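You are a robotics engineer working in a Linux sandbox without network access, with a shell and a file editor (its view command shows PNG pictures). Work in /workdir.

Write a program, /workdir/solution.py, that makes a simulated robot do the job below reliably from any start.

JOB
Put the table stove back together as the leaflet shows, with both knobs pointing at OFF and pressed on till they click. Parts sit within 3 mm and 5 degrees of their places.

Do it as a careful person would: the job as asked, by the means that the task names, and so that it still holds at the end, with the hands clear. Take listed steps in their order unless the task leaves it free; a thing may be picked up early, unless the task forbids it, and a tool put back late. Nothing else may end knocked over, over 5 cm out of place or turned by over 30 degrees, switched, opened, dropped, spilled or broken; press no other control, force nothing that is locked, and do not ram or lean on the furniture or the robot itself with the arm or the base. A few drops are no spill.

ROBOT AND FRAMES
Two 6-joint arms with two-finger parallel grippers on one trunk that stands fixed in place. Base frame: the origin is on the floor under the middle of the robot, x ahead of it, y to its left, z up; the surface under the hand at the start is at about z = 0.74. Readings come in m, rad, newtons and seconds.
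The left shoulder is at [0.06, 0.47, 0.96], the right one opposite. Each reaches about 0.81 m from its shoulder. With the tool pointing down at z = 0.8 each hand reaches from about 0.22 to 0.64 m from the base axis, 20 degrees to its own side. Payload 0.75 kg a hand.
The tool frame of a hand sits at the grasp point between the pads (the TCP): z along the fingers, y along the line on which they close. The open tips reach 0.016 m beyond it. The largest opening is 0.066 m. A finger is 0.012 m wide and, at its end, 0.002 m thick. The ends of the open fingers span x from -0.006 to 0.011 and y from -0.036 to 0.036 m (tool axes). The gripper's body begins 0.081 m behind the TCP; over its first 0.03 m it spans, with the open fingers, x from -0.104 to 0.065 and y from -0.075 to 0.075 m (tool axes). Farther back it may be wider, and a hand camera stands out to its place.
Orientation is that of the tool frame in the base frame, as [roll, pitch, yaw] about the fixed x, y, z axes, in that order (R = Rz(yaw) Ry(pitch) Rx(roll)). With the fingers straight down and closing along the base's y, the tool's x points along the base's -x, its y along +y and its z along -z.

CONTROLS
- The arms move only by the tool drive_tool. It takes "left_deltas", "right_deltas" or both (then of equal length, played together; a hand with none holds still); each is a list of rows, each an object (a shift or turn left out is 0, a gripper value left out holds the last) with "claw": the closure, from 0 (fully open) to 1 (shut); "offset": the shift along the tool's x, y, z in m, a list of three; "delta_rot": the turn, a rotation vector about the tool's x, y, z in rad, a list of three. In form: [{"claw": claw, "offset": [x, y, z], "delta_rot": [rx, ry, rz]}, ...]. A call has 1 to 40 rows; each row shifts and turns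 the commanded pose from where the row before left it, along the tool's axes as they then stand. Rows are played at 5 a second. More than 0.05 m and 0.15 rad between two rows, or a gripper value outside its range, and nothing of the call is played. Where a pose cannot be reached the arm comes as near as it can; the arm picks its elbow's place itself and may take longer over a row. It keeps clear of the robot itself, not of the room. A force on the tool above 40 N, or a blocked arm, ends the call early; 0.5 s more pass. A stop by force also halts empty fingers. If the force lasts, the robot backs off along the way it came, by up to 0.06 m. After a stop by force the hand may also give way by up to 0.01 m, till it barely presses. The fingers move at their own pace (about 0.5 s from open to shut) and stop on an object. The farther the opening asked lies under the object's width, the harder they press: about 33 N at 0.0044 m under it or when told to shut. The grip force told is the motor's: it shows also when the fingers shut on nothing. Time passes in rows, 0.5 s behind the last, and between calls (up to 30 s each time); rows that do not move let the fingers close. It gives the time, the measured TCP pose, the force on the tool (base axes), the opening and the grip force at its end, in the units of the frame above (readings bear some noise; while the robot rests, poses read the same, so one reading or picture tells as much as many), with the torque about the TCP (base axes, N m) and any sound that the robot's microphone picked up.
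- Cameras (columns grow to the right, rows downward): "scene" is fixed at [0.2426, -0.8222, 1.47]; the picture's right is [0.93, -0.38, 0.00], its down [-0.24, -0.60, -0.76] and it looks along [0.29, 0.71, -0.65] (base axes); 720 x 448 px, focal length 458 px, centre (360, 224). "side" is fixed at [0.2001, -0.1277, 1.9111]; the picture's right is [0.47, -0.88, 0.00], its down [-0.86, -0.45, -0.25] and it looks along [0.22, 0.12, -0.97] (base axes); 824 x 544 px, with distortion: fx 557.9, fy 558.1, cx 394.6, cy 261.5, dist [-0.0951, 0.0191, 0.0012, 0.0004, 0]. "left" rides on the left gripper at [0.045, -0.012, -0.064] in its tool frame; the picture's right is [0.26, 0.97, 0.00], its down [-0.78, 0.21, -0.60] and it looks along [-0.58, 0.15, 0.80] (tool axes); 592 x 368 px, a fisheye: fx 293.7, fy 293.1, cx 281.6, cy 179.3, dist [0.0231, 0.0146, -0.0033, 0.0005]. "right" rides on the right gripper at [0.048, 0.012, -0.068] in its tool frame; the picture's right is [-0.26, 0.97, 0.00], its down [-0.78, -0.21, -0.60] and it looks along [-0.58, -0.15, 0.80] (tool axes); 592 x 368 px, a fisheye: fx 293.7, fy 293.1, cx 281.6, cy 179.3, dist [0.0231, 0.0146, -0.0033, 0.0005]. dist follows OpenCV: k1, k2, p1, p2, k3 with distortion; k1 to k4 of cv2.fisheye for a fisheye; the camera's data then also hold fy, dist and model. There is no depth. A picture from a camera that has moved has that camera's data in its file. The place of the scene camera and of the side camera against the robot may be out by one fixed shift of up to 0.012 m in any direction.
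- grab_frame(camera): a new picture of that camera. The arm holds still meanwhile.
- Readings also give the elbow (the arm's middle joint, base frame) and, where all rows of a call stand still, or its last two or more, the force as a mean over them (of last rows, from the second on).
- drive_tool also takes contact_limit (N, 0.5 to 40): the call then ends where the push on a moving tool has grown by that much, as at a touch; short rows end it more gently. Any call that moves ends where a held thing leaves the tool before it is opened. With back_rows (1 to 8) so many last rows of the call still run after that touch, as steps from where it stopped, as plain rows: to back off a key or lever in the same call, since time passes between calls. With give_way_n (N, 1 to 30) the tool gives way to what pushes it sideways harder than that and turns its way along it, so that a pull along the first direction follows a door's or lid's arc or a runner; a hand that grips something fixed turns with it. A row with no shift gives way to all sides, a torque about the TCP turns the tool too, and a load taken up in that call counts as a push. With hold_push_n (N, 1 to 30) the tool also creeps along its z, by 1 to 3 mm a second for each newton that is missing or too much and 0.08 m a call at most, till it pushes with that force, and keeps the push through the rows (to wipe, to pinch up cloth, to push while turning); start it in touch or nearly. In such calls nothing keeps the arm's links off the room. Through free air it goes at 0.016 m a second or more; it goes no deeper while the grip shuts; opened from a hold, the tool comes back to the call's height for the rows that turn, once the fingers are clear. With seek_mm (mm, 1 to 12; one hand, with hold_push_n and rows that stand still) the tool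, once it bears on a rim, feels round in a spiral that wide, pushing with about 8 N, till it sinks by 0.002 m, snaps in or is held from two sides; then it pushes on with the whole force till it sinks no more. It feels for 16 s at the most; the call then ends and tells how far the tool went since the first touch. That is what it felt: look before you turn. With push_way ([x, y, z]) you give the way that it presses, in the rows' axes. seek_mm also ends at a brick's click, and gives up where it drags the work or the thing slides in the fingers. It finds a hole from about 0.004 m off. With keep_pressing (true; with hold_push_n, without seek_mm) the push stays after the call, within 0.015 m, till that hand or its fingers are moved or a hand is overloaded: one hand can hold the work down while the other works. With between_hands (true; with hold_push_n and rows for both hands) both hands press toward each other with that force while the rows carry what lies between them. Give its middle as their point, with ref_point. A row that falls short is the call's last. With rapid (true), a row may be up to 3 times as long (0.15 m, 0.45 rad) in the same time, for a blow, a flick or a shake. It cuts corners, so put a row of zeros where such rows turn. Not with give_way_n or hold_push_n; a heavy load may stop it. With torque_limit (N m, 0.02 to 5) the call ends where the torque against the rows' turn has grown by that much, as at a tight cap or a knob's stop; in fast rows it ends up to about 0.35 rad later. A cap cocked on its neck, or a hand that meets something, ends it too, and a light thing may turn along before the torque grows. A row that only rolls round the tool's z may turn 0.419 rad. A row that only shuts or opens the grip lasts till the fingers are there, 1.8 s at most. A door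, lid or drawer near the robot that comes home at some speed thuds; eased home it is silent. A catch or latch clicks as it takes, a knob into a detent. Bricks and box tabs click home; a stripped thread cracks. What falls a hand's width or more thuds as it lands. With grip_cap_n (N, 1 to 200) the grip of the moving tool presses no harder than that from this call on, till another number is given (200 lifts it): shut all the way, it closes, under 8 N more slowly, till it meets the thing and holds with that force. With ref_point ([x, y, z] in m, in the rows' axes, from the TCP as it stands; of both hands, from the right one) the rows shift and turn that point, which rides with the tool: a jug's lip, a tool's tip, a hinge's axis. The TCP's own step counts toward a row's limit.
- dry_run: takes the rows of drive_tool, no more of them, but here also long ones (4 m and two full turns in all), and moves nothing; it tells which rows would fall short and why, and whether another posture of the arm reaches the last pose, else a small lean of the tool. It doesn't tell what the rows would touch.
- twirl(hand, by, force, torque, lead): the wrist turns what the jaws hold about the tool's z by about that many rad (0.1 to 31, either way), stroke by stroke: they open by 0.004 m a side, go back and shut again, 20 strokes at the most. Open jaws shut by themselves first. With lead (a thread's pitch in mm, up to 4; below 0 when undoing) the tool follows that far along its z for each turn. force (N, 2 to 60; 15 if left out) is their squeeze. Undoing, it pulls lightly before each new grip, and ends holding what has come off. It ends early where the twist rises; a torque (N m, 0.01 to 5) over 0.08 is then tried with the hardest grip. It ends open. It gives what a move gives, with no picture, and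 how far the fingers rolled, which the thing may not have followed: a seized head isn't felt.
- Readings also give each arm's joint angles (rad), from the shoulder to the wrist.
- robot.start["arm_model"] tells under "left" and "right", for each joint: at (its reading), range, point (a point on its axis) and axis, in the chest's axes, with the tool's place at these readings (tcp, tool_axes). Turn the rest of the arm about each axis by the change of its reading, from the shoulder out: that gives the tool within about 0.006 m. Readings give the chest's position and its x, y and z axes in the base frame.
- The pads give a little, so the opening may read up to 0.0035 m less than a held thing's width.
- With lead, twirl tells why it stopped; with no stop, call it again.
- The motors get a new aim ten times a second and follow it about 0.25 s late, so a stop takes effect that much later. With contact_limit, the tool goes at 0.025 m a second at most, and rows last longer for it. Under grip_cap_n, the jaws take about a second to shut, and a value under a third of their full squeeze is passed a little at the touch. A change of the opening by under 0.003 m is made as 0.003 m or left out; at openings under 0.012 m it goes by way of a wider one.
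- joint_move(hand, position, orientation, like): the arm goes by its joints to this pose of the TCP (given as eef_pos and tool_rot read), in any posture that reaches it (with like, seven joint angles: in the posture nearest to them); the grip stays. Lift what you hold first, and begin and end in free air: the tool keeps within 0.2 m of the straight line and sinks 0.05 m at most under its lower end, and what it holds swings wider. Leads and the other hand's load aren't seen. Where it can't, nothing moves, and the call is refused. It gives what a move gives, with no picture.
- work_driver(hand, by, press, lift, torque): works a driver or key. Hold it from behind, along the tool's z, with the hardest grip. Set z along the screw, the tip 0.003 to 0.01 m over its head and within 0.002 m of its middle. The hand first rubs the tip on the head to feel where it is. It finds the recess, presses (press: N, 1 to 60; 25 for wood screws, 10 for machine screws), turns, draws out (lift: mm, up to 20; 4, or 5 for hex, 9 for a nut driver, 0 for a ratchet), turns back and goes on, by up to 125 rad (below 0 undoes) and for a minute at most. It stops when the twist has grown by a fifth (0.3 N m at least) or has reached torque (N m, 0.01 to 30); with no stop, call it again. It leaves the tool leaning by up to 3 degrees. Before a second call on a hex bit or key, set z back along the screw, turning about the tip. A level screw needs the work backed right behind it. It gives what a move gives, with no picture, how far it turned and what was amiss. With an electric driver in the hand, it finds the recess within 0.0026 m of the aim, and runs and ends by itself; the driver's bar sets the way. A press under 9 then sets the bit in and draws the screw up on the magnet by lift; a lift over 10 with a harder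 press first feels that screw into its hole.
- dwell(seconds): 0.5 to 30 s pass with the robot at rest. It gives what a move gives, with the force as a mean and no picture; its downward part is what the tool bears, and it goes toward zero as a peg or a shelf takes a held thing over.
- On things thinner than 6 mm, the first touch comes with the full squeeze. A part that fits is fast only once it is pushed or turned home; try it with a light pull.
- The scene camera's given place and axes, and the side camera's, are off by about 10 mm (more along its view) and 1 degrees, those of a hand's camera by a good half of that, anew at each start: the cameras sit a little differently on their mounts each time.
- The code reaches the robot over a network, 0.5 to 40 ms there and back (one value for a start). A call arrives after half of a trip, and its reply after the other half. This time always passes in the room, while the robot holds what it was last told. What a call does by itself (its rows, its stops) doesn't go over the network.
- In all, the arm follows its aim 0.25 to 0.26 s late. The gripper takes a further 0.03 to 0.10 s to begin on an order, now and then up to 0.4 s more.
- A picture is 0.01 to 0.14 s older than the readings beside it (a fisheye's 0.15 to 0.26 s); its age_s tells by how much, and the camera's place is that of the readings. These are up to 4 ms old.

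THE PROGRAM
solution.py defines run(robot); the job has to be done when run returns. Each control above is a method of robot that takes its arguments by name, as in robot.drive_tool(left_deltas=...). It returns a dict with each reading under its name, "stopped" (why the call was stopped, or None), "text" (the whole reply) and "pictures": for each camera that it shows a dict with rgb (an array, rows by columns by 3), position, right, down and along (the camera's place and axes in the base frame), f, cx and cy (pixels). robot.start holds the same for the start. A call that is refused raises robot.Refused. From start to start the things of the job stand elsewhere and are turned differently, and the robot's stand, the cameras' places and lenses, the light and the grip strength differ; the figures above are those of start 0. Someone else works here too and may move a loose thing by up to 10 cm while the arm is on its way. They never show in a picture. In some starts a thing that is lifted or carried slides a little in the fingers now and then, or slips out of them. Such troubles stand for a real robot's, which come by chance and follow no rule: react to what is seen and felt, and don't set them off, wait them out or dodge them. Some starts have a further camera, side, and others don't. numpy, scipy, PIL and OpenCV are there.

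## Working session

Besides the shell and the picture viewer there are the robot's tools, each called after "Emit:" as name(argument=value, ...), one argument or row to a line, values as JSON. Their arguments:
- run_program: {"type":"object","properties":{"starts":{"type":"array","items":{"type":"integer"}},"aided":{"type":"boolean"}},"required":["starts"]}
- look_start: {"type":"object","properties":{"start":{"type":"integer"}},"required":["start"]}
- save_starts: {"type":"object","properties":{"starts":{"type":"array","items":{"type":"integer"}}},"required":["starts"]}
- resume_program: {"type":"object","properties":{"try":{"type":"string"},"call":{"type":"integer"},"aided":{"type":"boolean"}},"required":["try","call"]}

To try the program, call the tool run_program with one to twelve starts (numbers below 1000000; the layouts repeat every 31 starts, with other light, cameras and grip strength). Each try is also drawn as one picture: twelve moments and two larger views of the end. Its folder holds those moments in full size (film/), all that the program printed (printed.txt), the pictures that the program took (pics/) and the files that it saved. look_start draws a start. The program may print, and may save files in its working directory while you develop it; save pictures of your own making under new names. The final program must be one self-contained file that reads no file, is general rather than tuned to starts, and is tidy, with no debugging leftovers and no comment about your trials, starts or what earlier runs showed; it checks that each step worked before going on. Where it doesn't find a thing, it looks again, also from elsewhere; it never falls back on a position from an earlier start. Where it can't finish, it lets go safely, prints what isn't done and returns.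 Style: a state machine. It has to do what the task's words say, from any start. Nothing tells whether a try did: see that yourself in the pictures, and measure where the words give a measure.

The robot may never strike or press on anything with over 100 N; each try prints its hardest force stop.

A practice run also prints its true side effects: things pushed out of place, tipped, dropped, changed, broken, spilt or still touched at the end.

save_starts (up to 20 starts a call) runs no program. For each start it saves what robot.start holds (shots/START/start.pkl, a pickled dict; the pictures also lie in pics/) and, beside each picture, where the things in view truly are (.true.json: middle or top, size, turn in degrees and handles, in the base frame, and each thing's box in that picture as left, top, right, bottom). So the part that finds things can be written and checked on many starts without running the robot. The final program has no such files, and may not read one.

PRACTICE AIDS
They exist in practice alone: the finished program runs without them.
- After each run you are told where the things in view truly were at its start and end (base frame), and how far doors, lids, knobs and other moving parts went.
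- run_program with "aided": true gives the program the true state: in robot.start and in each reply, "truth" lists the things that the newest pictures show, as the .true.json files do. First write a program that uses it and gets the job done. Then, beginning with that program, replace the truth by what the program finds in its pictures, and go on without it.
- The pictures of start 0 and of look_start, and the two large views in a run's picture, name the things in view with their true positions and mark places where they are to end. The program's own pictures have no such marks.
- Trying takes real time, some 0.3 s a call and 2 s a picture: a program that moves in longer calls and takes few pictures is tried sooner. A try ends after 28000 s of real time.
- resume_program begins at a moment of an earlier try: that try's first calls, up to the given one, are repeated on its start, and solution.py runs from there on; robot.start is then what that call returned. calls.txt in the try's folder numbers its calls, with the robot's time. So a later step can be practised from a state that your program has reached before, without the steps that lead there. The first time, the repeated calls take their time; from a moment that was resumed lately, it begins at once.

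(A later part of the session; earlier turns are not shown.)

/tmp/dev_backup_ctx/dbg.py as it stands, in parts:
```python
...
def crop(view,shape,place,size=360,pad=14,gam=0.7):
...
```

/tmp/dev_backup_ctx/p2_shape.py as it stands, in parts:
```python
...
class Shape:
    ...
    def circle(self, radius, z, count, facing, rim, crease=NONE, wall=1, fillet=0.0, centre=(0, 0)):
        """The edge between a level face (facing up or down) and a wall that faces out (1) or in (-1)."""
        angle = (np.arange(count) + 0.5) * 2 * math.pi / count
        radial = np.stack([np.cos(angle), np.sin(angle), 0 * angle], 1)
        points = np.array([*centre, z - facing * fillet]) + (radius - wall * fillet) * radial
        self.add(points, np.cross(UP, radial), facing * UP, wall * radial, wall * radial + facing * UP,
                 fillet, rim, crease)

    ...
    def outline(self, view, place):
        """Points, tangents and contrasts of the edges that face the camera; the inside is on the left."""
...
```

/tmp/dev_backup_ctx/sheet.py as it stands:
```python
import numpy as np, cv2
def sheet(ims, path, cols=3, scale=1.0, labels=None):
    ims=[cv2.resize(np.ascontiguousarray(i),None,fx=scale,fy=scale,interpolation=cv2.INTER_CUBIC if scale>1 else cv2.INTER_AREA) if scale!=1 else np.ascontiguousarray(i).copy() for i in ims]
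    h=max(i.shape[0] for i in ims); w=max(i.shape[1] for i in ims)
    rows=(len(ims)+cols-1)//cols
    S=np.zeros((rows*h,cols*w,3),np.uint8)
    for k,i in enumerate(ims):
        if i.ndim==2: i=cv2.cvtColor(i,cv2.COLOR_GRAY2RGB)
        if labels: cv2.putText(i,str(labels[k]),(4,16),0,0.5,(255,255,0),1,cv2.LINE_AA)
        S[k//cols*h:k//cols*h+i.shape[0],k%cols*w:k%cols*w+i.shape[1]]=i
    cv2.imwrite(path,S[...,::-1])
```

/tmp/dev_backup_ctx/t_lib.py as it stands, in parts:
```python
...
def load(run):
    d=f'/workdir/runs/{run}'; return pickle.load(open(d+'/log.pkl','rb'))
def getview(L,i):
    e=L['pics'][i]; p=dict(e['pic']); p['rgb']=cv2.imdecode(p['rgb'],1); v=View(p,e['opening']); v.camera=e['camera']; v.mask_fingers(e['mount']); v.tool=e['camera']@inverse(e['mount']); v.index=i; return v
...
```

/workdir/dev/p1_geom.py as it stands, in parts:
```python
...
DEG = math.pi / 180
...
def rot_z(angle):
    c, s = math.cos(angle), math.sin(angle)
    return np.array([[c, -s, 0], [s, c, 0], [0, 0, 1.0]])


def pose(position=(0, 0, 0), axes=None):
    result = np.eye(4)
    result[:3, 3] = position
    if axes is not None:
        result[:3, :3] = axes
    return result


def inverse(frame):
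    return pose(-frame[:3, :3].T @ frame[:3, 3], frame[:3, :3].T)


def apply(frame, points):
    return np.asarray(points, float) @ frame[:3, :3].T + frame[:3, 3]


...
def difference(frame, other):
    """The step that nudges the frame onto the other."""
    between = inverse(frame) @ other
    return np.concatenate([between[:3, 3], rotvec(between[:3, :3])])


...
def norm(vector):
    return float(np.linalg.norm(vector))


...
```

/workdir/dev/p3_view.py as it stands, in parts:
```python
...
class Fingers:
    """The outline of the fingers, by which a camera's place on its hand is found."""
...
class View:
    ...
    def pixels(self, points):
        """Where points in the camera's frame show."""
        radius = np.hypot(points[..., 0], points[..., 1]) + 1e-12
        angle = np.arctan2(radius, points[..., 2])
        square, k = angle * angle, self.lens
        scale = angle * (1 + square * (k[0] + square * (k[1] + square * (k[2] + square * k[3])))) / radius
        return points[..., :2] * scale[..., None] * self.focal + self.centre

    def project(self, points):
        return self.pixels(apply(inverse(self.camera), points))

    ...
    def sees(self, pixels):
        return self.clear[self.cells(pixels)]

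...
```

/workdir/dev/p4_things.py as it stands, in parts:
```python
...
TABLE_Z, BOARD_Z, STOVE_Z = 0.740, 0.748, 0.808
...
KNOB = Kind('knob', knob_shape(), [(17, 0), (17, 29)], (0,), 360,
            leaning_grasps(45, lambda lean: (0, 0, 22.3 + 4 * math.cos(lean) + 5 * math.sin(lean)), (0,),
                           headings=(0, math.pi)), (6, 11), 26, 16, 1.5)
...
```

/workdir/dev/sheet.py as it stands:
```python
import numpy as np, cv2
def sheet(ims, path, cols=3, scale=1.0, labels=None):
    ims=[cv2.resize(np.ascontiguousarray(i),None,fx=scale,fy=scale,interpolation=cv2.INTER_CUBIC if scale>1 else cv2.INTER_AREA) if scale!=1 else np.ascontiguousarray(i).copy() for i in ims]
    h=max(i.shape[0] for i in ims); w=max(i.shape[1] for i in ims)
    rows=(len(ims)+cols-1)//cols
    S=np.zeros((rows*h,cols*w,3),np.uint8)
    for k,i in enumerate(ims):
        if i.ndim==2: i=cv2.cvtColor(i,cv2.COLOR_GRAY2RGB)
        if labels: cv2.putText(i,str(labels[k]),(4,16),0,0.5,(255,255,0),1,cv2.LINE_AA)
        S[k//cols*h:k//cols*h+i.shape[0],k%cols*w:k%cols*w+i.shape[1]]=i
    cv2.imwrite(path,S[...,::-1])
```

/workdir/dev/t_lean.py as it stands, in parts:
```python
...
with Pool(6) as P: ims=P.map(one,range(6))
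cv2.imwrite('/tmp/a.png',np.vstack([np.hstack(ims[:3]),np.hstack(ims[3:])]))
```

```bash
cd /workdir/dev; cat dbg.py; cat p2_shape.py; export OMP_NUM_THREADS=1; cat > t_kk.py <<'EOF'
from t_lib import *
ims=[]
for run,pics in (('041_start12',(57,58,59,61,62,63)),('041_start17',(66,67,68,69))):
    L=load(run)
    print(run,{n:(difference(a[2],a[1])*1000) for n,a in L['arms'].items()})
    for i in pics:
        v=getview(L,i); ks=[k for k in L['keeps'] if k['pic']==i and k['kind']=='knob']
        im=np.clip(v.image,0,255).astype(np.uint8)
        c=v.project(apply(ks[0]['place'],KNOB.middle)); x,y=int(c[0]),int(c[1]); S=4
        x0,y0=max(x-60,0),max(min(y-50,368-100),0)
        big=cv2.resize((255*(im[y0:y0+100,x0:x0+120]/255.)**0.6).astype(np.uint8),None,fx=S,fy=S,interpolation=cv2.INTER_CUBIC).copy()
        pts=v.project(apply(ks[0]['place'],KNOB.shape.outline(v,ks[0]['place'])[0])); ok=v.sees(pts)
        for p,o in zip(pts,ok): cv2.circle(big,(int((p[0]-x0+.5)*S),int((p[1]-y0+.5)*S)),1,(0,255,0) if o else (255,0,0),-1)
        cv2.putText(big,f'{run[-2:]} p{i}',(5,20),0,.6,(255,255,0),2); ims.append(big)
while len(ims)%4: ims.append(0*ims[0])
cv2.imwrite('/tmp/a.png',np.vstack([np.hstack(ims[i:i+4]) for i in range(0,len(ims),4)])[...,::-1])
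EOF
python t_kk.py
```

```text
import cv2, numpy as np
def draw(view,shape,place,im=None,col=(0,255,0),z=1,gam=0.7):
    if im is None: im=cv2.resize((255*(view.image/255.).clip(0,1)**gam).astype('uint8'),None,fx=z,fy=z,interpolation=cv2.INTER_CUBIC)
    P,Tn,kind=shape.outline(view,place); W=P@place[:3,:3].T+place[:3,3]; uv=view.project(W)
    for (u,v),f in zip(uv,view.sees(uv)&~view.covered(W)):
        if abs(u)<1e4 and abs(v)<1e4: cv2.circle(im,(int(((u+.5)*z-.5)*8),int(((v+.5)*z-.5)*8)),7,col if f else (255,0,255),-1,cv2.LINE_AA,3)
    return im
def crop(view,shape,place,size=360,pad=14,gam=0.7):
    P,Tn,kind=shape.outline(view,place); W=P@place[:3,:3].T+place[:3,3]; uv=view.project(W)
    c=(uv.min(0)+uv.max(0))/2; h=min((uv.max(0)-uv.min(0)).max()/2+pad,300); z=size/2/h
    A=np.array([[z,0,size/2-z*c[0]],[0,z,size/2-z*c[1]]])
    im=cv2.warpAffine((255*(view.image/255.).clip(0,1)**gam).astype('uint8'),A,(size,size),flags=cv2.INTER_CUBIC)
    for (u,v),f in zip(uv*z+A[:,2],view.sees(uv)&~view.covered(W)):
        if abs(u)<1e4 and abs(v)<1e4: cv2.circle(im,(int(u*8),int(v*8)),8,(0,255,0) if f else (255,0,255),-1,cv2.LINE_AA,3)
    return im

# ---------------------------------------------------------------------------
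# Shapes: the edges by which each thing is known in a picture (sizes in mm)
# ---------------------------------------------------------------------------

NONE, ANY, DARK, LIGHT, BRASS = range(-1, 4)


def contrast(slopes, kinds):
    """How well changes of colour across edges, inward, suit their kinds. Brass is yellow, or else it glares."""
    brighter = slopes.mean(-1)
    brass = np.maximum(slopes @ np.float32([0.6, 0.4, -1]), 0.7 * brighter)
    return np.choose(kinds, [np.sqrt((slopes * slopes).mean(-1)), -brighter, brighter, brass])


class Shape:
    """Points on edges, each with the normals of its two faces and the contrast that it shows."""

    def __init__(self):
        self.table = np.zeros((0, 18))
        self.cylinders, self.screens = [], []
        self.colour, self.surface, self.normals = None, np.zeros((0, 3)), np.zeros((0, 3))

    def paint(self, colour, rings):
        """Rings (radius, z, rise of the normal) of points on the surface that show a colour."""
        spokes = [(rot_z(k * math.pi / 4)[:, 0], *ring) for ring in rings for k in range(8)]
        self.colour = colour
        self.surface = np.array([radius * out + z * UP for out, radius, z, _ in spokes]) * MM
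        self.normals = np.array([rise * UP if rise else out for out, _, _, rise in spokes])

    def painted(self, view, place):
        """The coloured points that face the camera."""
        eye = apply(inverse(place), view.camera[:3, 3])
        return self.surface[((unit(eye - self.surface) * self.normals).sum(1) > 0.3) & ~self.hides(self.surface, eye)]

    def add(self, points, tangents, face_a, face_b, outward, fillet, rim, crease):
        """rim is the contrast where one face is in view, crease where both are."""
        rows = np.zeros((len(points), 18))
        for k, value in enumerate((points * MM, tangents, face_a, face_b, outward)):
            rows[:, 3 * k:3 * k + 3] = value
        rows[:, 15:] = fillet * MM, rim, crease
        self.table = np.vstack([self.table, rows])

    def circle(self, radius, z, count, facing, rim, crease=NONE, wall=1, fillet=0.0, centre=(0, 0)):
        """The edge between a level face (facing up or down) and a wall that faces out (1) or in (-1)."""
        angle = (np.arange(count) + 0.5) * 2 * math.pi / count
        radial = np.stack([np.cos(angle), np.sin(angle), 0 * angle], 1)
        points = np.array([*centre, z - facing * fillet]) + (radius - wall * fillet) * radial
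        self.add(points, np.cross(UP, radial), facing * UP, wall * radial, wall * radial + facing * UP,
                 fillet, rim, crease)

    def cylinder(self, radius, low, high, count, rim, crease=NONE, fillet=0.0, centre=(0, 0), ends=(1, -1)):
        for facing in ends:
            self.circle(radius, high if facing > 0 else low, count, facing, rim, crease, 1, fillet, centre)
        self.cylinders.append((np.array(centre) * MM, radius * MM, low * MM, high * MM, rim))

    def line(self, start, end, count, face_a, face_b, rim, crease=NONE, fillet=0.0, outward=None):
        start, end, face_a, face_b = (np.array(v, float) for v in (start, end, face_a, face_b))
        share = (np.arange(count)[:, None] + 0.5) / count
        points = start + share * (end - start) - fillet * (face_a + face_b)
        self.add(points, unit(end - start), face_a, face_b, face_a + face_b if outward is None else outward,
                 fillet, rim, crease)

    def mark(self, corners, z, counts, contrast):
        """A flat mark on a level face; its corners run anticlockwise."""
        for k, count in enumerate(counts):
            start, end = np.array([*corners[k], z]), np.array([*corners[(k + 1) % len(corners)], z])
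            self.line(start, end, count, UP, UP, NONE, contrast, outward=np.cross(end - start, UP))

    def plate(self, corners, counts, thickness, heading, contrast, fillet=0.0):
        """An upright plate; its corners (along the heading, up) run anticlockwise."""
        along, across = rot_z(heading)[:, 0], rot_z(heading)[:, 1]
        for k, count in enumerate(counts):
            start, end = (c[0] * along + c[1] * UP for c in (corners[k], corners[(k + 1) % len(corners)]))
            for side in (across, -across):
                half = side * thickness / 2
                self.line(start + half, end + half, count, side, unit(np.cross(across, end - start)), contrast,
                          fillet=fillet)

    def outline(self, view, place):
        """Points, tangents and contrasts of the edges that face the camera; the inside is on the left."""
        table, eye = self.table, apply(inverse(place), view.camera[:3, 3])
        sight = unit(table[:, :3] - eye)
        shown = ((sight * table[:, 6:9]).sum(1) < 0).astype(int) + ((sight * table[:, 9:12]).sum(1) < 0)
        kinds = np.choose(shown, [NONE, table[:, 16], table[:, 17]]).astype(int)
        normal = unit(np.cross(sight, table[:, 3:6]))
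        outward = np.where((shown == 2)[:, None] & (table[:, 15:16] == 0), table[:, 12:15] - table[:, 6:9] * (
            table[:, 12:15] * table[:, 6:9]).sum(1, keepdims=True), table[:, 12:15])
        sign = np.sign((normal * outward).sum(1, keepdims=True))
        bulge = np.where((shown == 1)[:, None], normal * sign, unit(table[:, 12:15]))
        points, tangents, kinds = [table[:, :3] + bulge * table[:, 15:16]], [table[:, 3:6] * sign], [kinds]
        for centre, radius, low, high, rim in self.cylinders:
            toward = eye[:2] - centre
            if norm(toward) > 1.3 * radius and high - low > 5 * MM:
                heights = np.linspace(low + 2 * MM, high - 2 * MM, max(2, round((high - low) / (3 * MM))))
                for side in (1, -1):
                    angle = math.atan2(toward[1], toward[0]) + side * math.acos(radius / norm(toward))
                    points.append(np.array([*centre, 0]) + radius * rot_z(angle)[:, 0] + heights[:, None] * UP)
                    tangents.append(np.tile(side * UP, (len(heights), 1)))
                    kinds.append(np.full(len(heights), rim))
        points, tangents, kinds = np.concatenate(points), np.concatenate(tangents), np.concatenate(kinds)
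        keep = (kinds != NONE) & ~self.hides(points, eye)
        return points[keep], tangents[keep], kinds[keep]

    def hides(self, points, eye, foreign=False):
        """Which points lie behind the shape's cylinders, or, if they are not its own, behind its screens."""
        margin = (1.5 if foreign else -0.8) * MM
        ray = eye - points
        rise = np.where(abs(ray[:, 2]) < 1e-9, 1e-9, ray[:, 2])
        hidden = np.zeros(len(points), bool)
        for centre, radius, low, high, *_ in self.cylinders + self.screens * foreign:
            enter, leave = np.sort([(low - margin - points[:, 2]) / rise, (high + margin - points[:, 2]) / rise], 0)
            enter, leave = np.maximum(enter, 0), np.minimum(leave, 1)
            offset, flat = points[:, :2] - centre, ray[:, :2]
            nearest = np.clip(-(offset * flat).sum(1) / ((flat * flat).sum(1) + 1e-12), enter, leave)
            hidden |= (enter < leave) & (np.linalg.norm(offset + nearest[:, None] * flat, axis=1) < radius + margin)
        return hidden

041_start12 {'left': array([ 2.3,  4.7,  4.8, -1.8,  7. ,  0.4]), 'right': array([ 1. , -1. ,  8.8, -0.1,  2.1,  2. ])}
041_start17 {'left': array([ 5.4, -4.1, -2. , -2.4,  5.2,  2.8]), 'right': array([  3.9,   2.9,  -3. , -10.4,  -9.1,   4.2])}
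```

View /tmp/a.png

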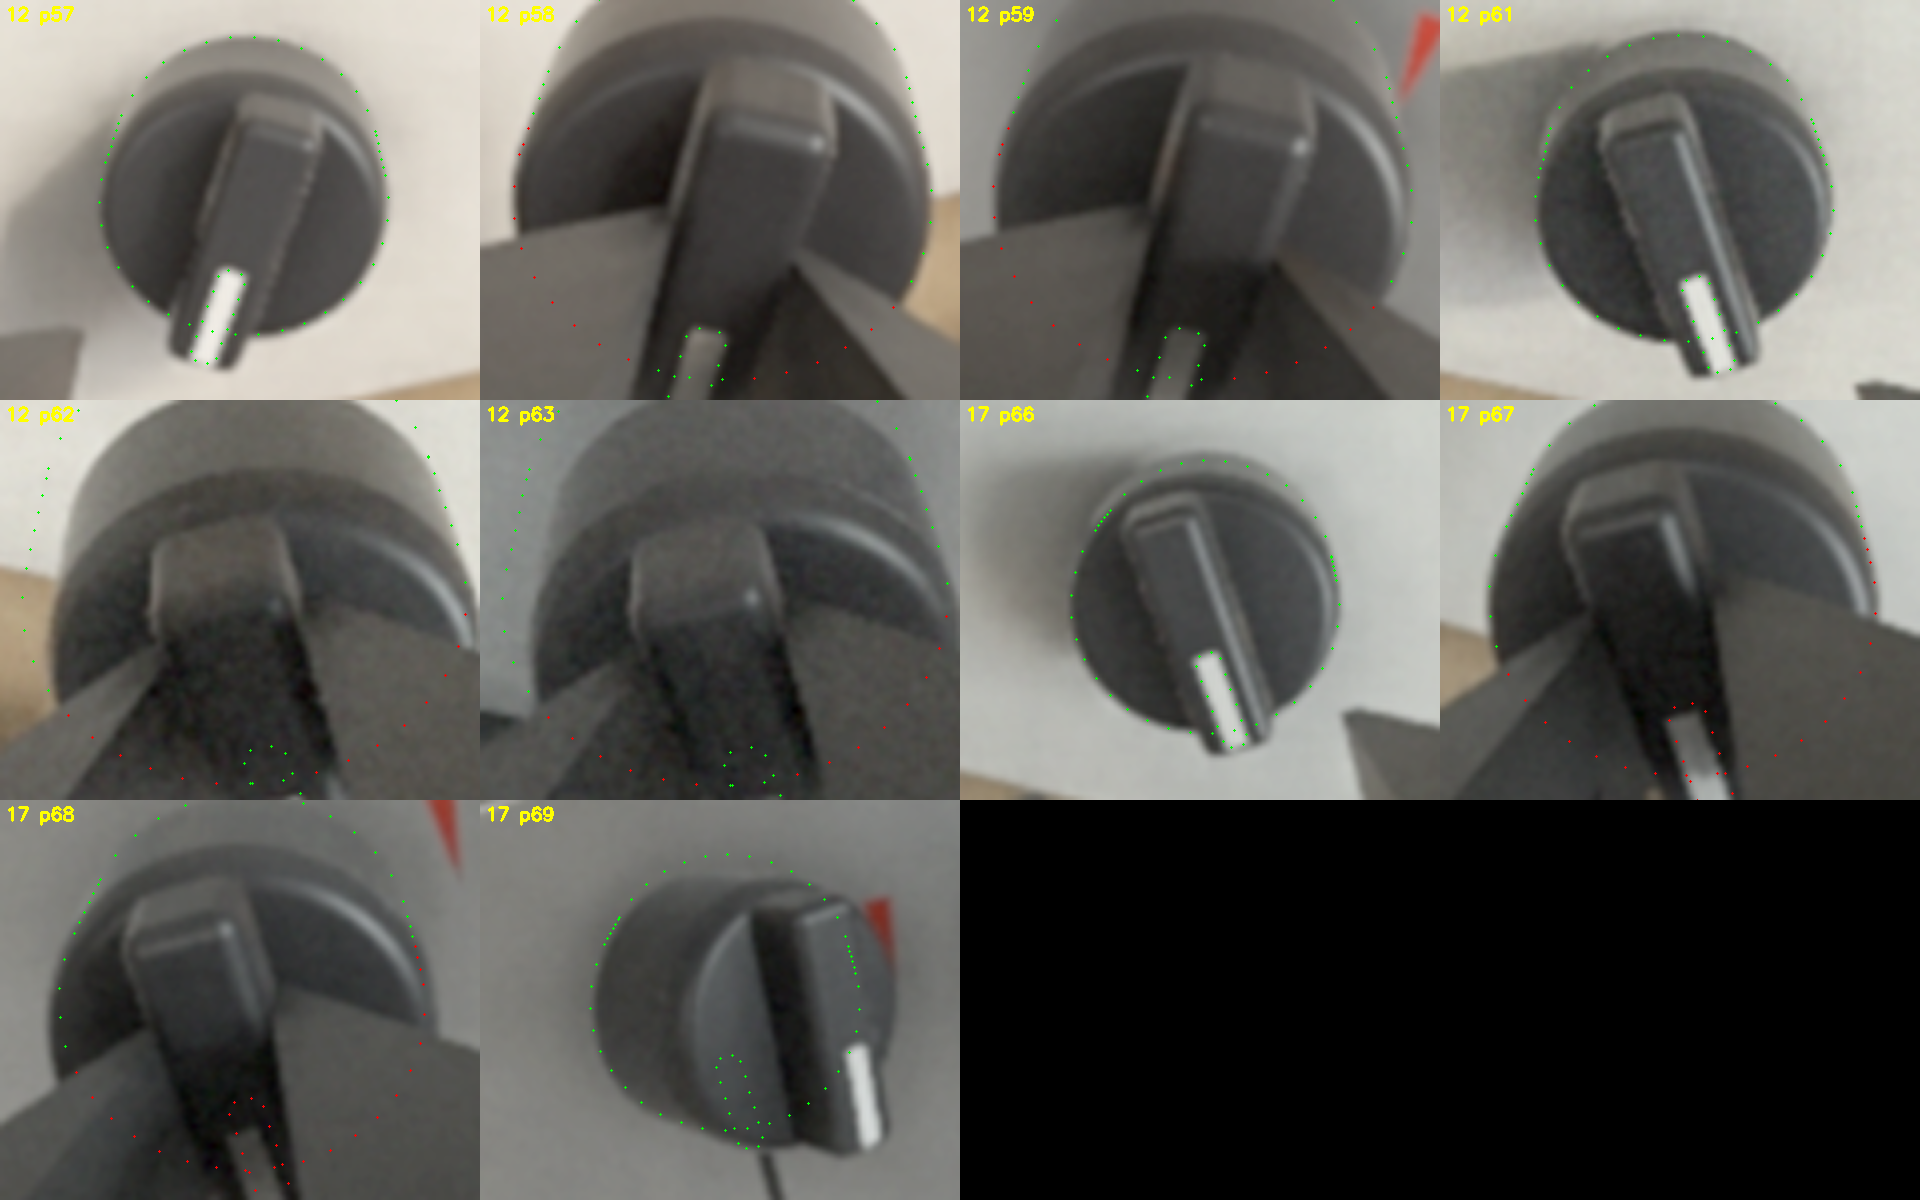

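```bash
cd /workdir/dev; ls ../runs | sed 's/_start.*//' | uniq -c | tr '\n' ' '; echo; ls ../runs/*/log.pkl | wc -l; for r in ../runs/0{29,30,31,32,33,36,40,41}_*; do [ -f $r/notes.txt ] && awk -v r=$(basename $r) '/take .* knob/{k=1} /take .* (bowl|burner|cap|support)/{k=0} k&&/load w/{print r, $0}' $r/notes.txt; done | sed -E 's/ +/ /g; s/\[ /[/g; s/ \]/]/g' > /tmp/kl.txt; wc -l /tmp/kl.txt; python - <<'EOF'
import re, numpy as np
rows=[]
for l in open('/tmp/kl.txt'):
    m=re.search(r'q([\d.]+)/(\d+) \[(.*?)\] TRUE \[(.*?)\]',l)
    if not m: continue
    t=np.array(m[4].split(),float); 
    if np.abs(t).max()>2.6 or float(m[1])<0.5: print(l.strip())
    rows.append(t)
rows=np.array(rows); print(len(rows), rows.mean(0), rows.std(0))
EOF
grep -E "load|mount|closed" ../runs/041_start12/notes.txt | sed -E 's/ +/ /g' | head -40
```

```text
      1 003       1 004       3 005       2 006       2 007       1 008       1 009       1 010       2 011       1 012       1 013       1 014       1 015       1 016       1 017       1 018       1 019       2 020       4 021       8 022       4 023       1 024       1 025       1 026       2 027       6 028       4 029      10 030       9 031      12 032       5 033      12 034       3 035       4 036       3 037      12 038      12 039       8 040       8 041 
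113
230 /tmp/kl.txt
030_start18 983 p84 load w 7.8 q0.70/38 [-0.1 0.6 0.1 5. -7.8] TRUE [2.8 0.9 -0.5] tilt 1 yaw 0 z 37
030_start26 769 p69 load w 7.8 q0.88/22 [1.5 -1.4 -2.4 22.1 -335.] TRUE [-1.8 2.3 5.2] tilt 0 yaw 0 z 38
030_start28 784 p70 load w 8.0 q0.66/23 [-0.2 0.5 1.7 12.9 159.8] TRUE [-2.6 -0.4 6.7] tilt 0 yaw 0 z 41
030_start28 788 p71 load w 8.0 q0.66/23 [-0.6 -0.3 1. 1.1 -5.7] TRUE [-2.8 0.2 5.4] tilt 10 yaw 0 z 38
031_start18 695 p59 load w 7.7 q0.73/41 [-0.4 0.2 0.1 4.1 -1.4] TRUE [3.3 -1. -0.4] tilt 0 yaw 0 z 38
031_start2 850 p70 load w 7.8 q0.78/21 [0.6 -0.3 -2.4 4.2 -1.5] TRUE [-0.2 0.3 2.8] tilt 0 yaw 0 z 34
031_start26 720 p63 load w 7.8 q0.96/25 [-1.1 -0.2 0.8 7.3 -4.3] TRUE [-0.2 -0.3 2.8] tilt 0 yaw 31 z -15
031_start28 634 p58 load w 7.9 q0.72/23 [2.3 0.4 -5.2 2. 1.5] TRUE [-1.6 -0.2 6.3] tilt 0 yaw 0 z 36
032_start40 790 p70 load w 8.1 q0.87/27 [1.1 -0.4 -2.7 1.8 0.8] TRUE [-0.3 0.6 3.5] tilt 0 yaw 0 z 35
032_start42 767 p68 load w 8.0 q0.80/41 [0.6 0.7 -2. -9.1 -0.2] TRUE [0.1 0.4 3.1] tilt 1 yaw 0 z 32
032_start44 721 p67 load w 7.8 q0.75/21 [1.9 0.7 -5. -2.3 1.5] TRUE [-1.8 -1.1 6.] tilt 0 yaw 0 z 37
033_start45 1020 p97 load w 7.9 q0.97/32 [1.4 -0.2 -1. 0.7 0.7] TRUE [0.5 0.7 2.9] tilt 0 yaw -38 z -17
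033_start48 1237 p112 load w 7.7 q0.72/41 [0.1 0.2 0.1 -2. -2.1] TRUE [2.7 -0.2 -0.7] tilt 1 yaw 1 z 36
033_start48 1342 p120 load w 7.7 q0.72/23 [0.3 0. -2.1 -0.1 -1.9] TRUE [-0.3 1.2 4.4] tilt 1 yaw 0 z 37
040_start0 1677 p209 load w 7.9 q1.00/27 [0.9 0.9 -2.1 -5. -0.9] TRUE [-0.5 -0.3 3.8] tilt 1 yaw -35 z -17
040_start13 1509 p152 load w 7.8 q0.79/26 [2.9 -0.3 -4.2 1.9 6.3] TRUE [-1. -0.1 4.2] tilt 0 yaw 33 z -16
040_start7 1519 p182 load w 7.9 q0.43/22 [0. -0.3 0.6 -0.9 -3.7] TRUE [-1.6 1.2 1.4] tilt 34 yaw -20 z -36
040_start7 1525 p183 load w 7.9 q0.39/22 [-2.3 -0.8 -1.2 -1.9 -7.1] TRUE [0.1 0.3 2.6] tilt 16 yaw 1 z 32
040_start7 1551 p184 load w 7.7 q0.49/23 [0.3 0.1 2.7 -0.5 2.8] TRUE [-0.7 -0. 0.3] tilt 9 yaw 0 z 19
041_start12 720 p62 load w 7.8 q0.35/17 [0.7 -0.6 -0. -9.4 3.1] TRUE [3.3 2.6 1.9] tilt 1 yaw 34 z -19
041_start12 727 p63 load w 7.8 q0.41/20 [1.1 -0.5 -0.1 -8.2 3.1] TRUE [4.6 1.1 1.8] tilt 1 yaw 0 z 41
041_start12 754 p64 load w 7.8 q0.42/21 [1. -0.7 -0.3 -1.9 1.6] TRUE [3.9 0.6 1.1] tilt 1 yaw 0 z 33
041_start12 793 p65 load w 7.8 q0.45/22 [0.3 -0.7 -0.5 -1.8 0.8] TRUE [5.3 0.4 2.] tilt 1 yaw 0 z 36
041_start12 879 p69 load w 7.8 q0.43/21 [1.2 0.1 1. -1.2 2.3] TRUE [2.7 2.4 1.4] tilt 0 yaw 35 z -18
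041_start12 884 p70 load w 7.8 q0.39/19 [0.8 -0.4 -1.5 7.3 -0.6] TRUE [3.9 0.9 4.4] tilt 1 yaw 0 z 38
041_start12 913 p71 load w 7.8 q0.37/18 [0.9 -0.8 -1.7 7.5 0.3] TRUE [3.7 0.6 4.5] tilt 1 yaw 0 z 34
041_start12 942 p72 load w 7.8 q0.47/23 [1.5 -0.4 0.7 0.3 1.2] TRUE [3.4 0.5 2.] tilt 1 yaw 0 z 34
041_start14 765 p66 load w 7.8 q0.68/23 [2. -0.2 -9.1 2.9 1.9] TRUE [-1.2 -0.7 5.3] tilt 1 yaw 0 z 29
041_start17 832 p68 load w 7.7 q0.74/20 [1.2 -1.1 -5.6 1.7 0.] TRUE [-0.9 1.3 8.1] tilt 1 yaw 0 z 36
230 [0.47826087 0.21826087 0.97521739] [1.08112523 0.67096071 1.41576334]
 190 p22 closed 11.2 34 [-0.2 -1. 0. ]
 196 p23 load w 5.1 q0.83/34 [ 7.5 -1.5 -0.1 -14.6 -6.8] TRUE [ 1.4 -0.3 0.9] tilt 28 yaw -3 z -23
 205 p24 load w 5.1 q0.86/38 [ -2.2 1.1 -2. -13.4 36.2] TRUE [ 0.8 -0.6 1. ] tilt 18 yaw 27 z 11
 267 p28 closed 13.0 33 [-0.5 0.5 -0.1]
 273 p29 load w 5.8 q0.82/40 [ 6.4 1.2 -1. 17.1 17.2] TRUE [ 1.2 -0.1 3.3] tilt 27 yaw -171 z -29
 283 p30 load w 5.8 q0.84/42 [-0.5 -1.1 0.1 -9.9 -1.6] TRUE [ 0.3 -0.4 2.1] tilt 18 yaw 100 z 11
 332 p33 closed 44.9 33 [-0.5 0.2 0.5]
 336 p34 load w 44.9 q0.81/48 [-0.8 0.1 0.1 -8.7 10.1] TRUE [ 1.3 -0.1 0. ] tilt 0 yaw -176 z -15
 344 p35 load w 44.9 q0.88/52 [ 0.5 0.3 -0.1 5.2 3.1] TRUE [1. 0.2 0.2] tilt 0 yaw 154 z 17
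 395 p37 closed 56.5 33 [0. 0.5 1.1]
 400 p38 load w 56.5 q0.83/43 [-0. -0.1 0.5 -1.8 4.5] TRUE [ 0.7 -0.1 0.3] tilt 0 yaw 111 z -15
 408 p39 load w 56.5 q0.84/43 [-0.3 0.3 -0.4 0.1 -2.7] TRUE [ 0.4 0.7 -0.5] tilt 0 yaw 142 z 20
 458 p41 closed 44.5 33 [-0.7 -0.7 -0.2]
 463 p42 load w 44.5 q0.87/48 [ 1. 0.2 0.7 0.8 -4.9] TRUE [ 1.8 -0.5 0.6] tilt 0 yaw -107 z -17
 470 p43 load w 44.5 q0.76/42 [ 0.5 0.3 -0. -0.7 -15.3] TRUE [ 0.7 -0.2 0.2] tilt 0 yaw -127 z 35
 511 p45 closed 56.7 33 [ 0.6 0.5 -0.7]
 515 p46 load w 56.7 q0.57/33 [-0.1 0.8 0.6 -1.8 -5.4] TRUE [ 1.3 -0. 1.1] tilt 0 yaw 0 z -16
 523 p47 load w 56.5 q0.72/44 [-0.2 -0.5 -3.9 -9. 16.5] TRUE [0.5 1.1 0.6] tilt 2 yaw -17 z 24
 551 p49 closed 4.5 33 [ 0.2 -0.4 1.3]
 555 p50 load w 4.5 q1.00/40 [ 0.1 1.2 -0.7 13.1 1. ] TRUE [ 1.7 -0. -1. ] tilt 6 yaw 137 z -41
 566 p51 load w 4.5 q0.97/38 [ 0.1 -0.5 -0.2 -6.6 5.7] TRUE [ 1.1 -0. -1. ] tilt 1 yaw 135 z 21
 607 p53 closed 4.5 33 [0.4 0.8 0.2]
 612 p54 load w 4.5 q0.91/39 [ 0.1 0.1 -0.7 -2.5 -0.6] TRUE [ 0.9 1. -1.1] tilt 1 yaw 45 z -24
 620 p55 load w 4.5 q0.83/34 [ -2.8 0.6 -7. 2.9 143.9] TRUE [ 0.7 0.5 -1.8] tilt 9 yaw 45 z 2
 656 p57 closed 7.8 33 [ 0.1 0.8 -0.8]
 661 p58 load w 7.8 q0.89/42 [ 0.2 0.7 0.2 -11.3 3.7] TRUE [0.1 0.3 0.9] tilt 0 yaw -36 z -17
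 667 p59 load w 7.8 q0.62/29 [-0.4 -0.5 -0. 0.3 0.3] TRUE [-0.1 -0.1 -0. ] tilt 0 yaw 0 z 35
 716 p61 closed 7.8 33 [-0.8 -0.5 1. ]
 720 p62 load w 7.8 q0.35/17 [ 0.7 -0.6 -0. -9.4 3.1] TRUE [3.3 2.6 1.9] tilt 1 yaw 34 z -19
 727 p63 load w 7.8 q0.41/20 [ 1.1 -0.5 -0.1 -8.2 3.1] TRUE [4.6 1.1 1.8] tilt 1 yaw 0 z 41
 754 p64 load w 7.8 q0.42/21 [ 1. -0.7 -0.3 -1.9 1.6] TRUE [3.9 0.6 1.1] tilt 1 yaw 0 z 33
 793 p65 load w 7.8 q0.45/22 [ 0.3 -0.7 -0.5 -1.8 0.8] TRUE [5.3 0.4 2. ] tilt 1 yaw 0 z 36
 874 p68 closed 7.8 33 [ 0.4 -0.4 -0.5]
 879 p69 load w 7.8 q0.43/21 [ 1.2 0.1 1. -1.2 2.3] TRUE [2.7 2.4 1.4] tilt 0 yaw 35 z -18
 884 p70 load w 7.8 q0.39/19 [ 0.8 -0.4 -1.5 7.3 -0.6] TRUE [3.9 0.9 4.4] tilt 1 yaw 0 z 38
 913 p71 load w 7.8 q0.37/18 [ 0.9 -0.8 -1.7 7.5 0.3] TRUE [3.7 0.6 4.5] tilt 1 yaw 0 z 34
 942 p72 load w 7.8 q0.47/23 [ 1.5 -0.4 0.7 0.3 1.2] TRUE [3.4 0.5 2. ] tilt 1 yaw 0 z 34
```

```bash
cd /workdir/dev; export OMP_NUM_THREADS=1; cat > t_kk2.py <<'EOF'
from t_lib import *
ims=[]
for run,pics in (('041_start12',(58,61,62,38)),):
    L=load(run)
    for i in pics:
        v=getview(L,i); e=L['pics'][i]
        im=cv2.resize((255*(v.image/255.).clip(0,1)**.6).astype('uint8'),None,fx=1.6,fy=1.6,interpolation=cv2.INTER_CUBIC)
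        P,_,_=Fingers.outline(v,None)
        for u in v.pixels(apply(inverse(e['mount']),P)): cv2.circle(im,(int((u[0]+.5)*1.6),int((u[1]+.5)*1.6)),1,(0,255,0),-1)
        cv2.putText(im,f'p{i}',(5,20),0,.6,(255,255,0),2); ims.append(im)
cv2.imwrite('/tmp/a.png',np.vstack([np.hstack(ims[i:i+2]) for i in range(0,len(ims),2)])[...,::-1])
EOF
python t_kk2.py; grep -n "" ../runs/041_start12/calls.txt | awk -F'[ :]+' '{print}' | sed -n '1,3p'; grep -E " 71[0-9]\.| 720\." ../runs/041_start12/calls.txt | cut -c1-220
```

```text
1:1 5.8 s drive_tool
2:2 9.8 s drive_tool
3:3 10.7 s drive_tool
477 711.3 s drive_tool
478 713.0 s drive_tool
479 714.1 s drive_tool
480 715.2 s drive_tool
481 716.1 s drive_tool
482 717.6 s drive_tool
483 719.4 s drive_tool
484 720.4 s dwell
485 720.4 s grab_frame
```

View /tmp/a.png

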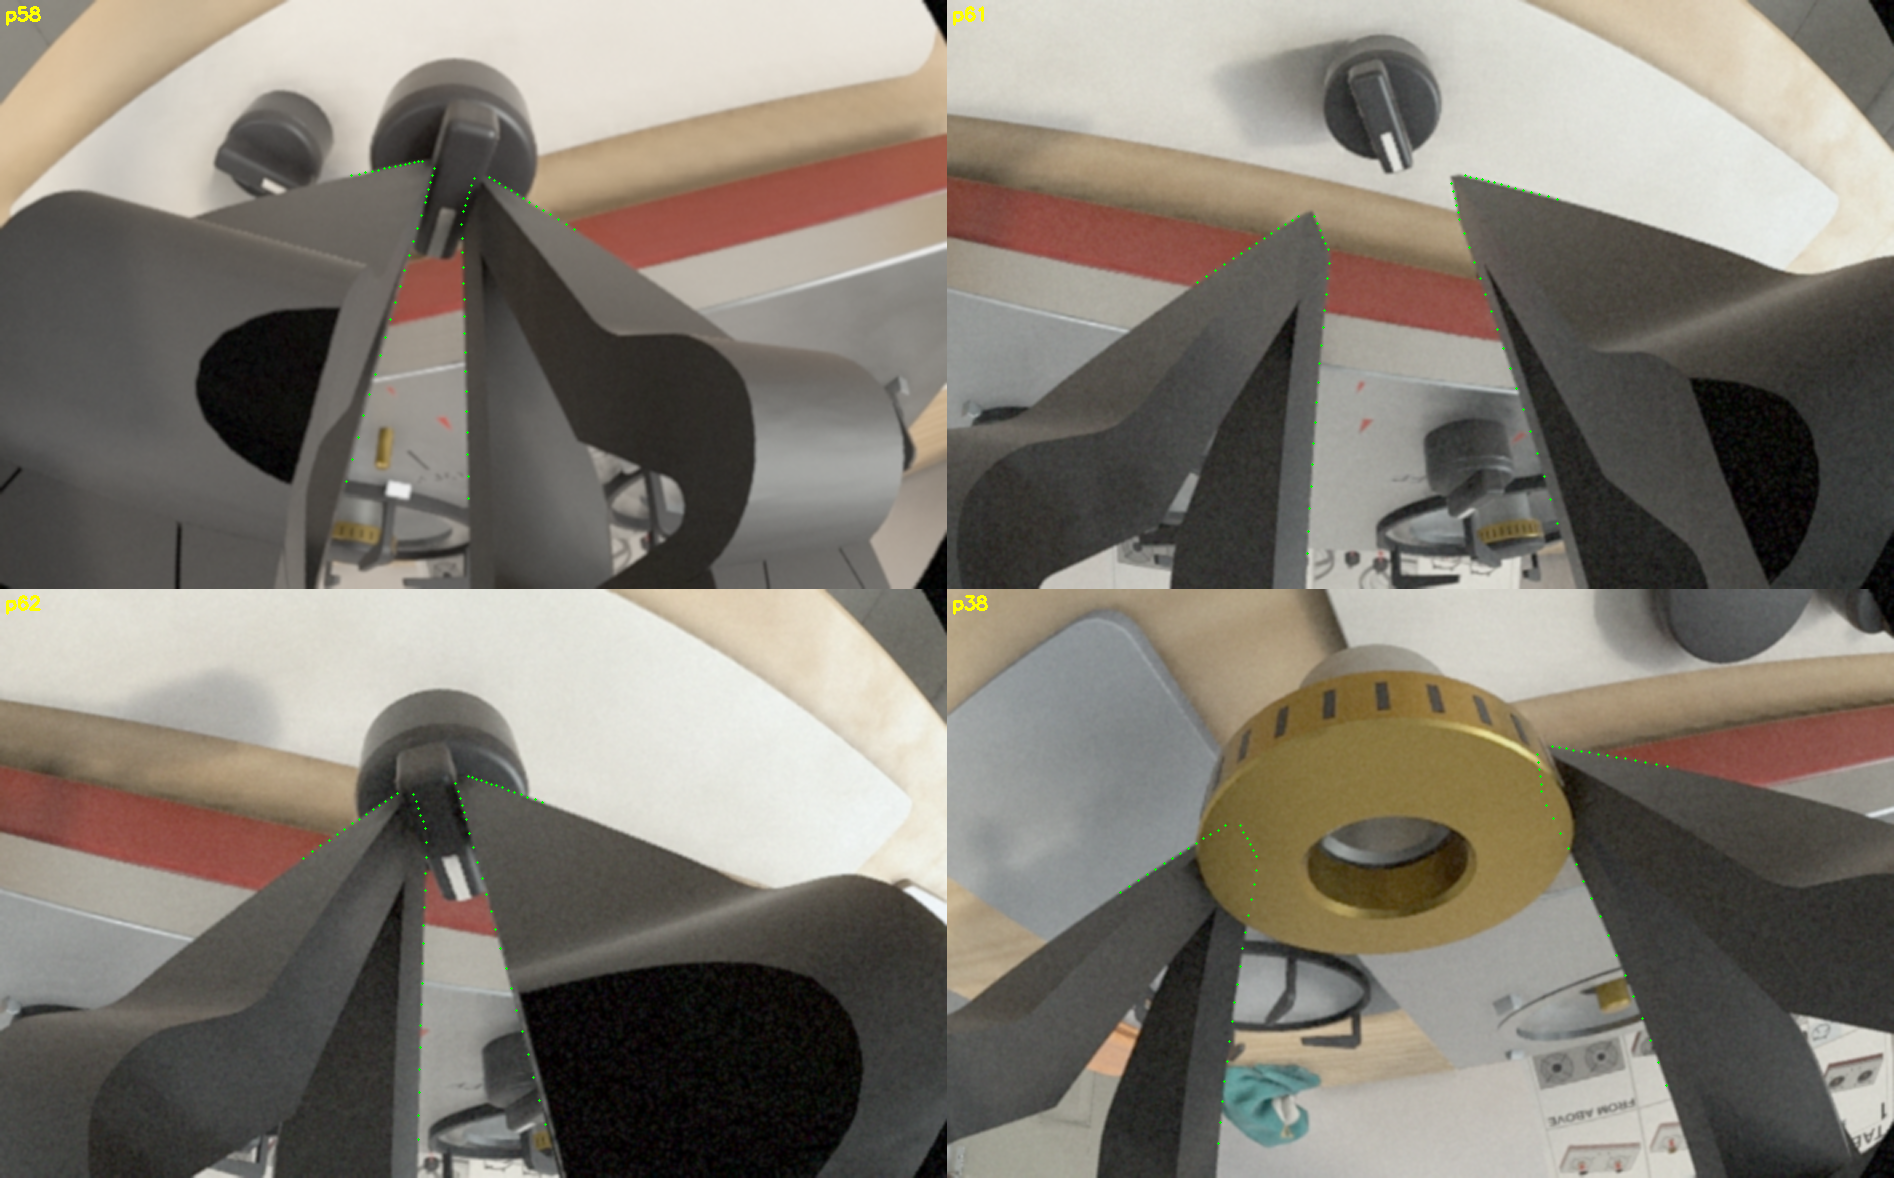

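```bash
cd /workdir/dev; export OMP_NUM_THREADS=1; nproc; cat > t_kset.py <<'EOF'
from t_lib import *
import re
S=[]
for d in sorted(glob.glob('/workdir/runs/0[2-9]*/log.pkl')):
    run=d.split('/')[-2]
    if int(run[:3])<28: continue
    L=pickle.load(open(d,'rb'))
    sts=[t for e in L['pics'] if e['truth'] for t in e['truth'] if t['name']=='table stove']
    if not sts: continue
    prev=None
    for k in L['keeps']:
        if k['kind']!='knob' or k['tag'] not in ('pre','load','after'): continue
        e=L['pics'][k['pic']]
        if not e['truth']: continue
        st=[t for ee in L['pics'][:k['pic']+1] if ee['truth'] for t in ee['truth'] if t['name']=='table stove'][-1]
        W=e['stove']@inverse(pose([st['centre'][0]-.0005*0,st['centre'][1],STOVE_Z],rot_z((st['yaw']+90)*DEG)))
        c=apply(k['place'],KNOB.middle)
        ts=[t for t in e['truth'] if t['name']=='stove knob']
        if not ts: continue
        t=min(ts,key=lambda t:norm(apply(W,t['centre'])-c))
        tp=W@pose(np.array(t['centre'])-KNOB.middle,rot_z((t['yaw']+90)*DEG))
        S.append(dict(run=run,i=k['pic'],tag=k['tag'],e={x:e[x] for x in ('pic','opening','camera','mount','arm','stove')},place=k['place'],true=tp,tilt=t['tilt'],t=t,prev=prev))
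        prev=S[-1].copy(); prev['prev']=None
pickle.dump(S,open('/tmp/knobs.pkl','wb'))
print(len(S), S[0]['t'])
for tag in ('pre','load','after'):
    D=np.array([apply(s['true'],KNOB.middle)-apply(s['place'],KNOB.middle) for s in S if s['tag']==tag and s['tilt']<3])*1000
    print(tag,len(D),np.median(D,0),D.std(0))
EOF
python t_kset.py
cat > t_k3.py <<'EOF'
from t_lib import *
S=pickle.load(open('/tmp/knobs.pkl','rb'))
def V(s): return getview({'pics':{0:s['e']}},0)
def elev(s):
    e=apply(inverse(s['place']),s['e']['camera'][:3,3]); return math.atan2(e[2]-.02,math.hypot(*e[:2]))/DEG
A=sorted([s for s in S if s['tilt']<2],key=elev); ims=[]
for s in [A[k] for k in (0,10,25,50,90,130,170,210,260,300,340,len(A)-1)]:
    v=V(s); im=crop(v,KNOB.shape,s['place'],460,8,.55); cv2.putText(im,f"{s['tag']} {elev(s):.0f}",(5,20),0,.6,(255,255,0),2); ims.append(im)
cv2.imwrite('/tmp/a.png',np.vstack([np.hstack(ims[i:i+4]) for i in range(0,len(ims),4)])[...,::-1])
EOF
python t_k3.py
```

```text
1
498 {'name': 'stove knob', 'centre': [0.365, 0.031, 0.762], 'size': [0.034, 0.034, 0.029], 'yaw': -125.0, 'tilt': 0, 'foot_top_z': [0.748, 0.777]}
pre 138 [ 0.4 -0.1 -0.1] [0.9 2.  1.3]
load 239 [0.3 0.1 0.7] [1.  0.7 1.4]
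after 107 [ 0.9 -0.1  0.2] [0.8 0.5 1.2]
```

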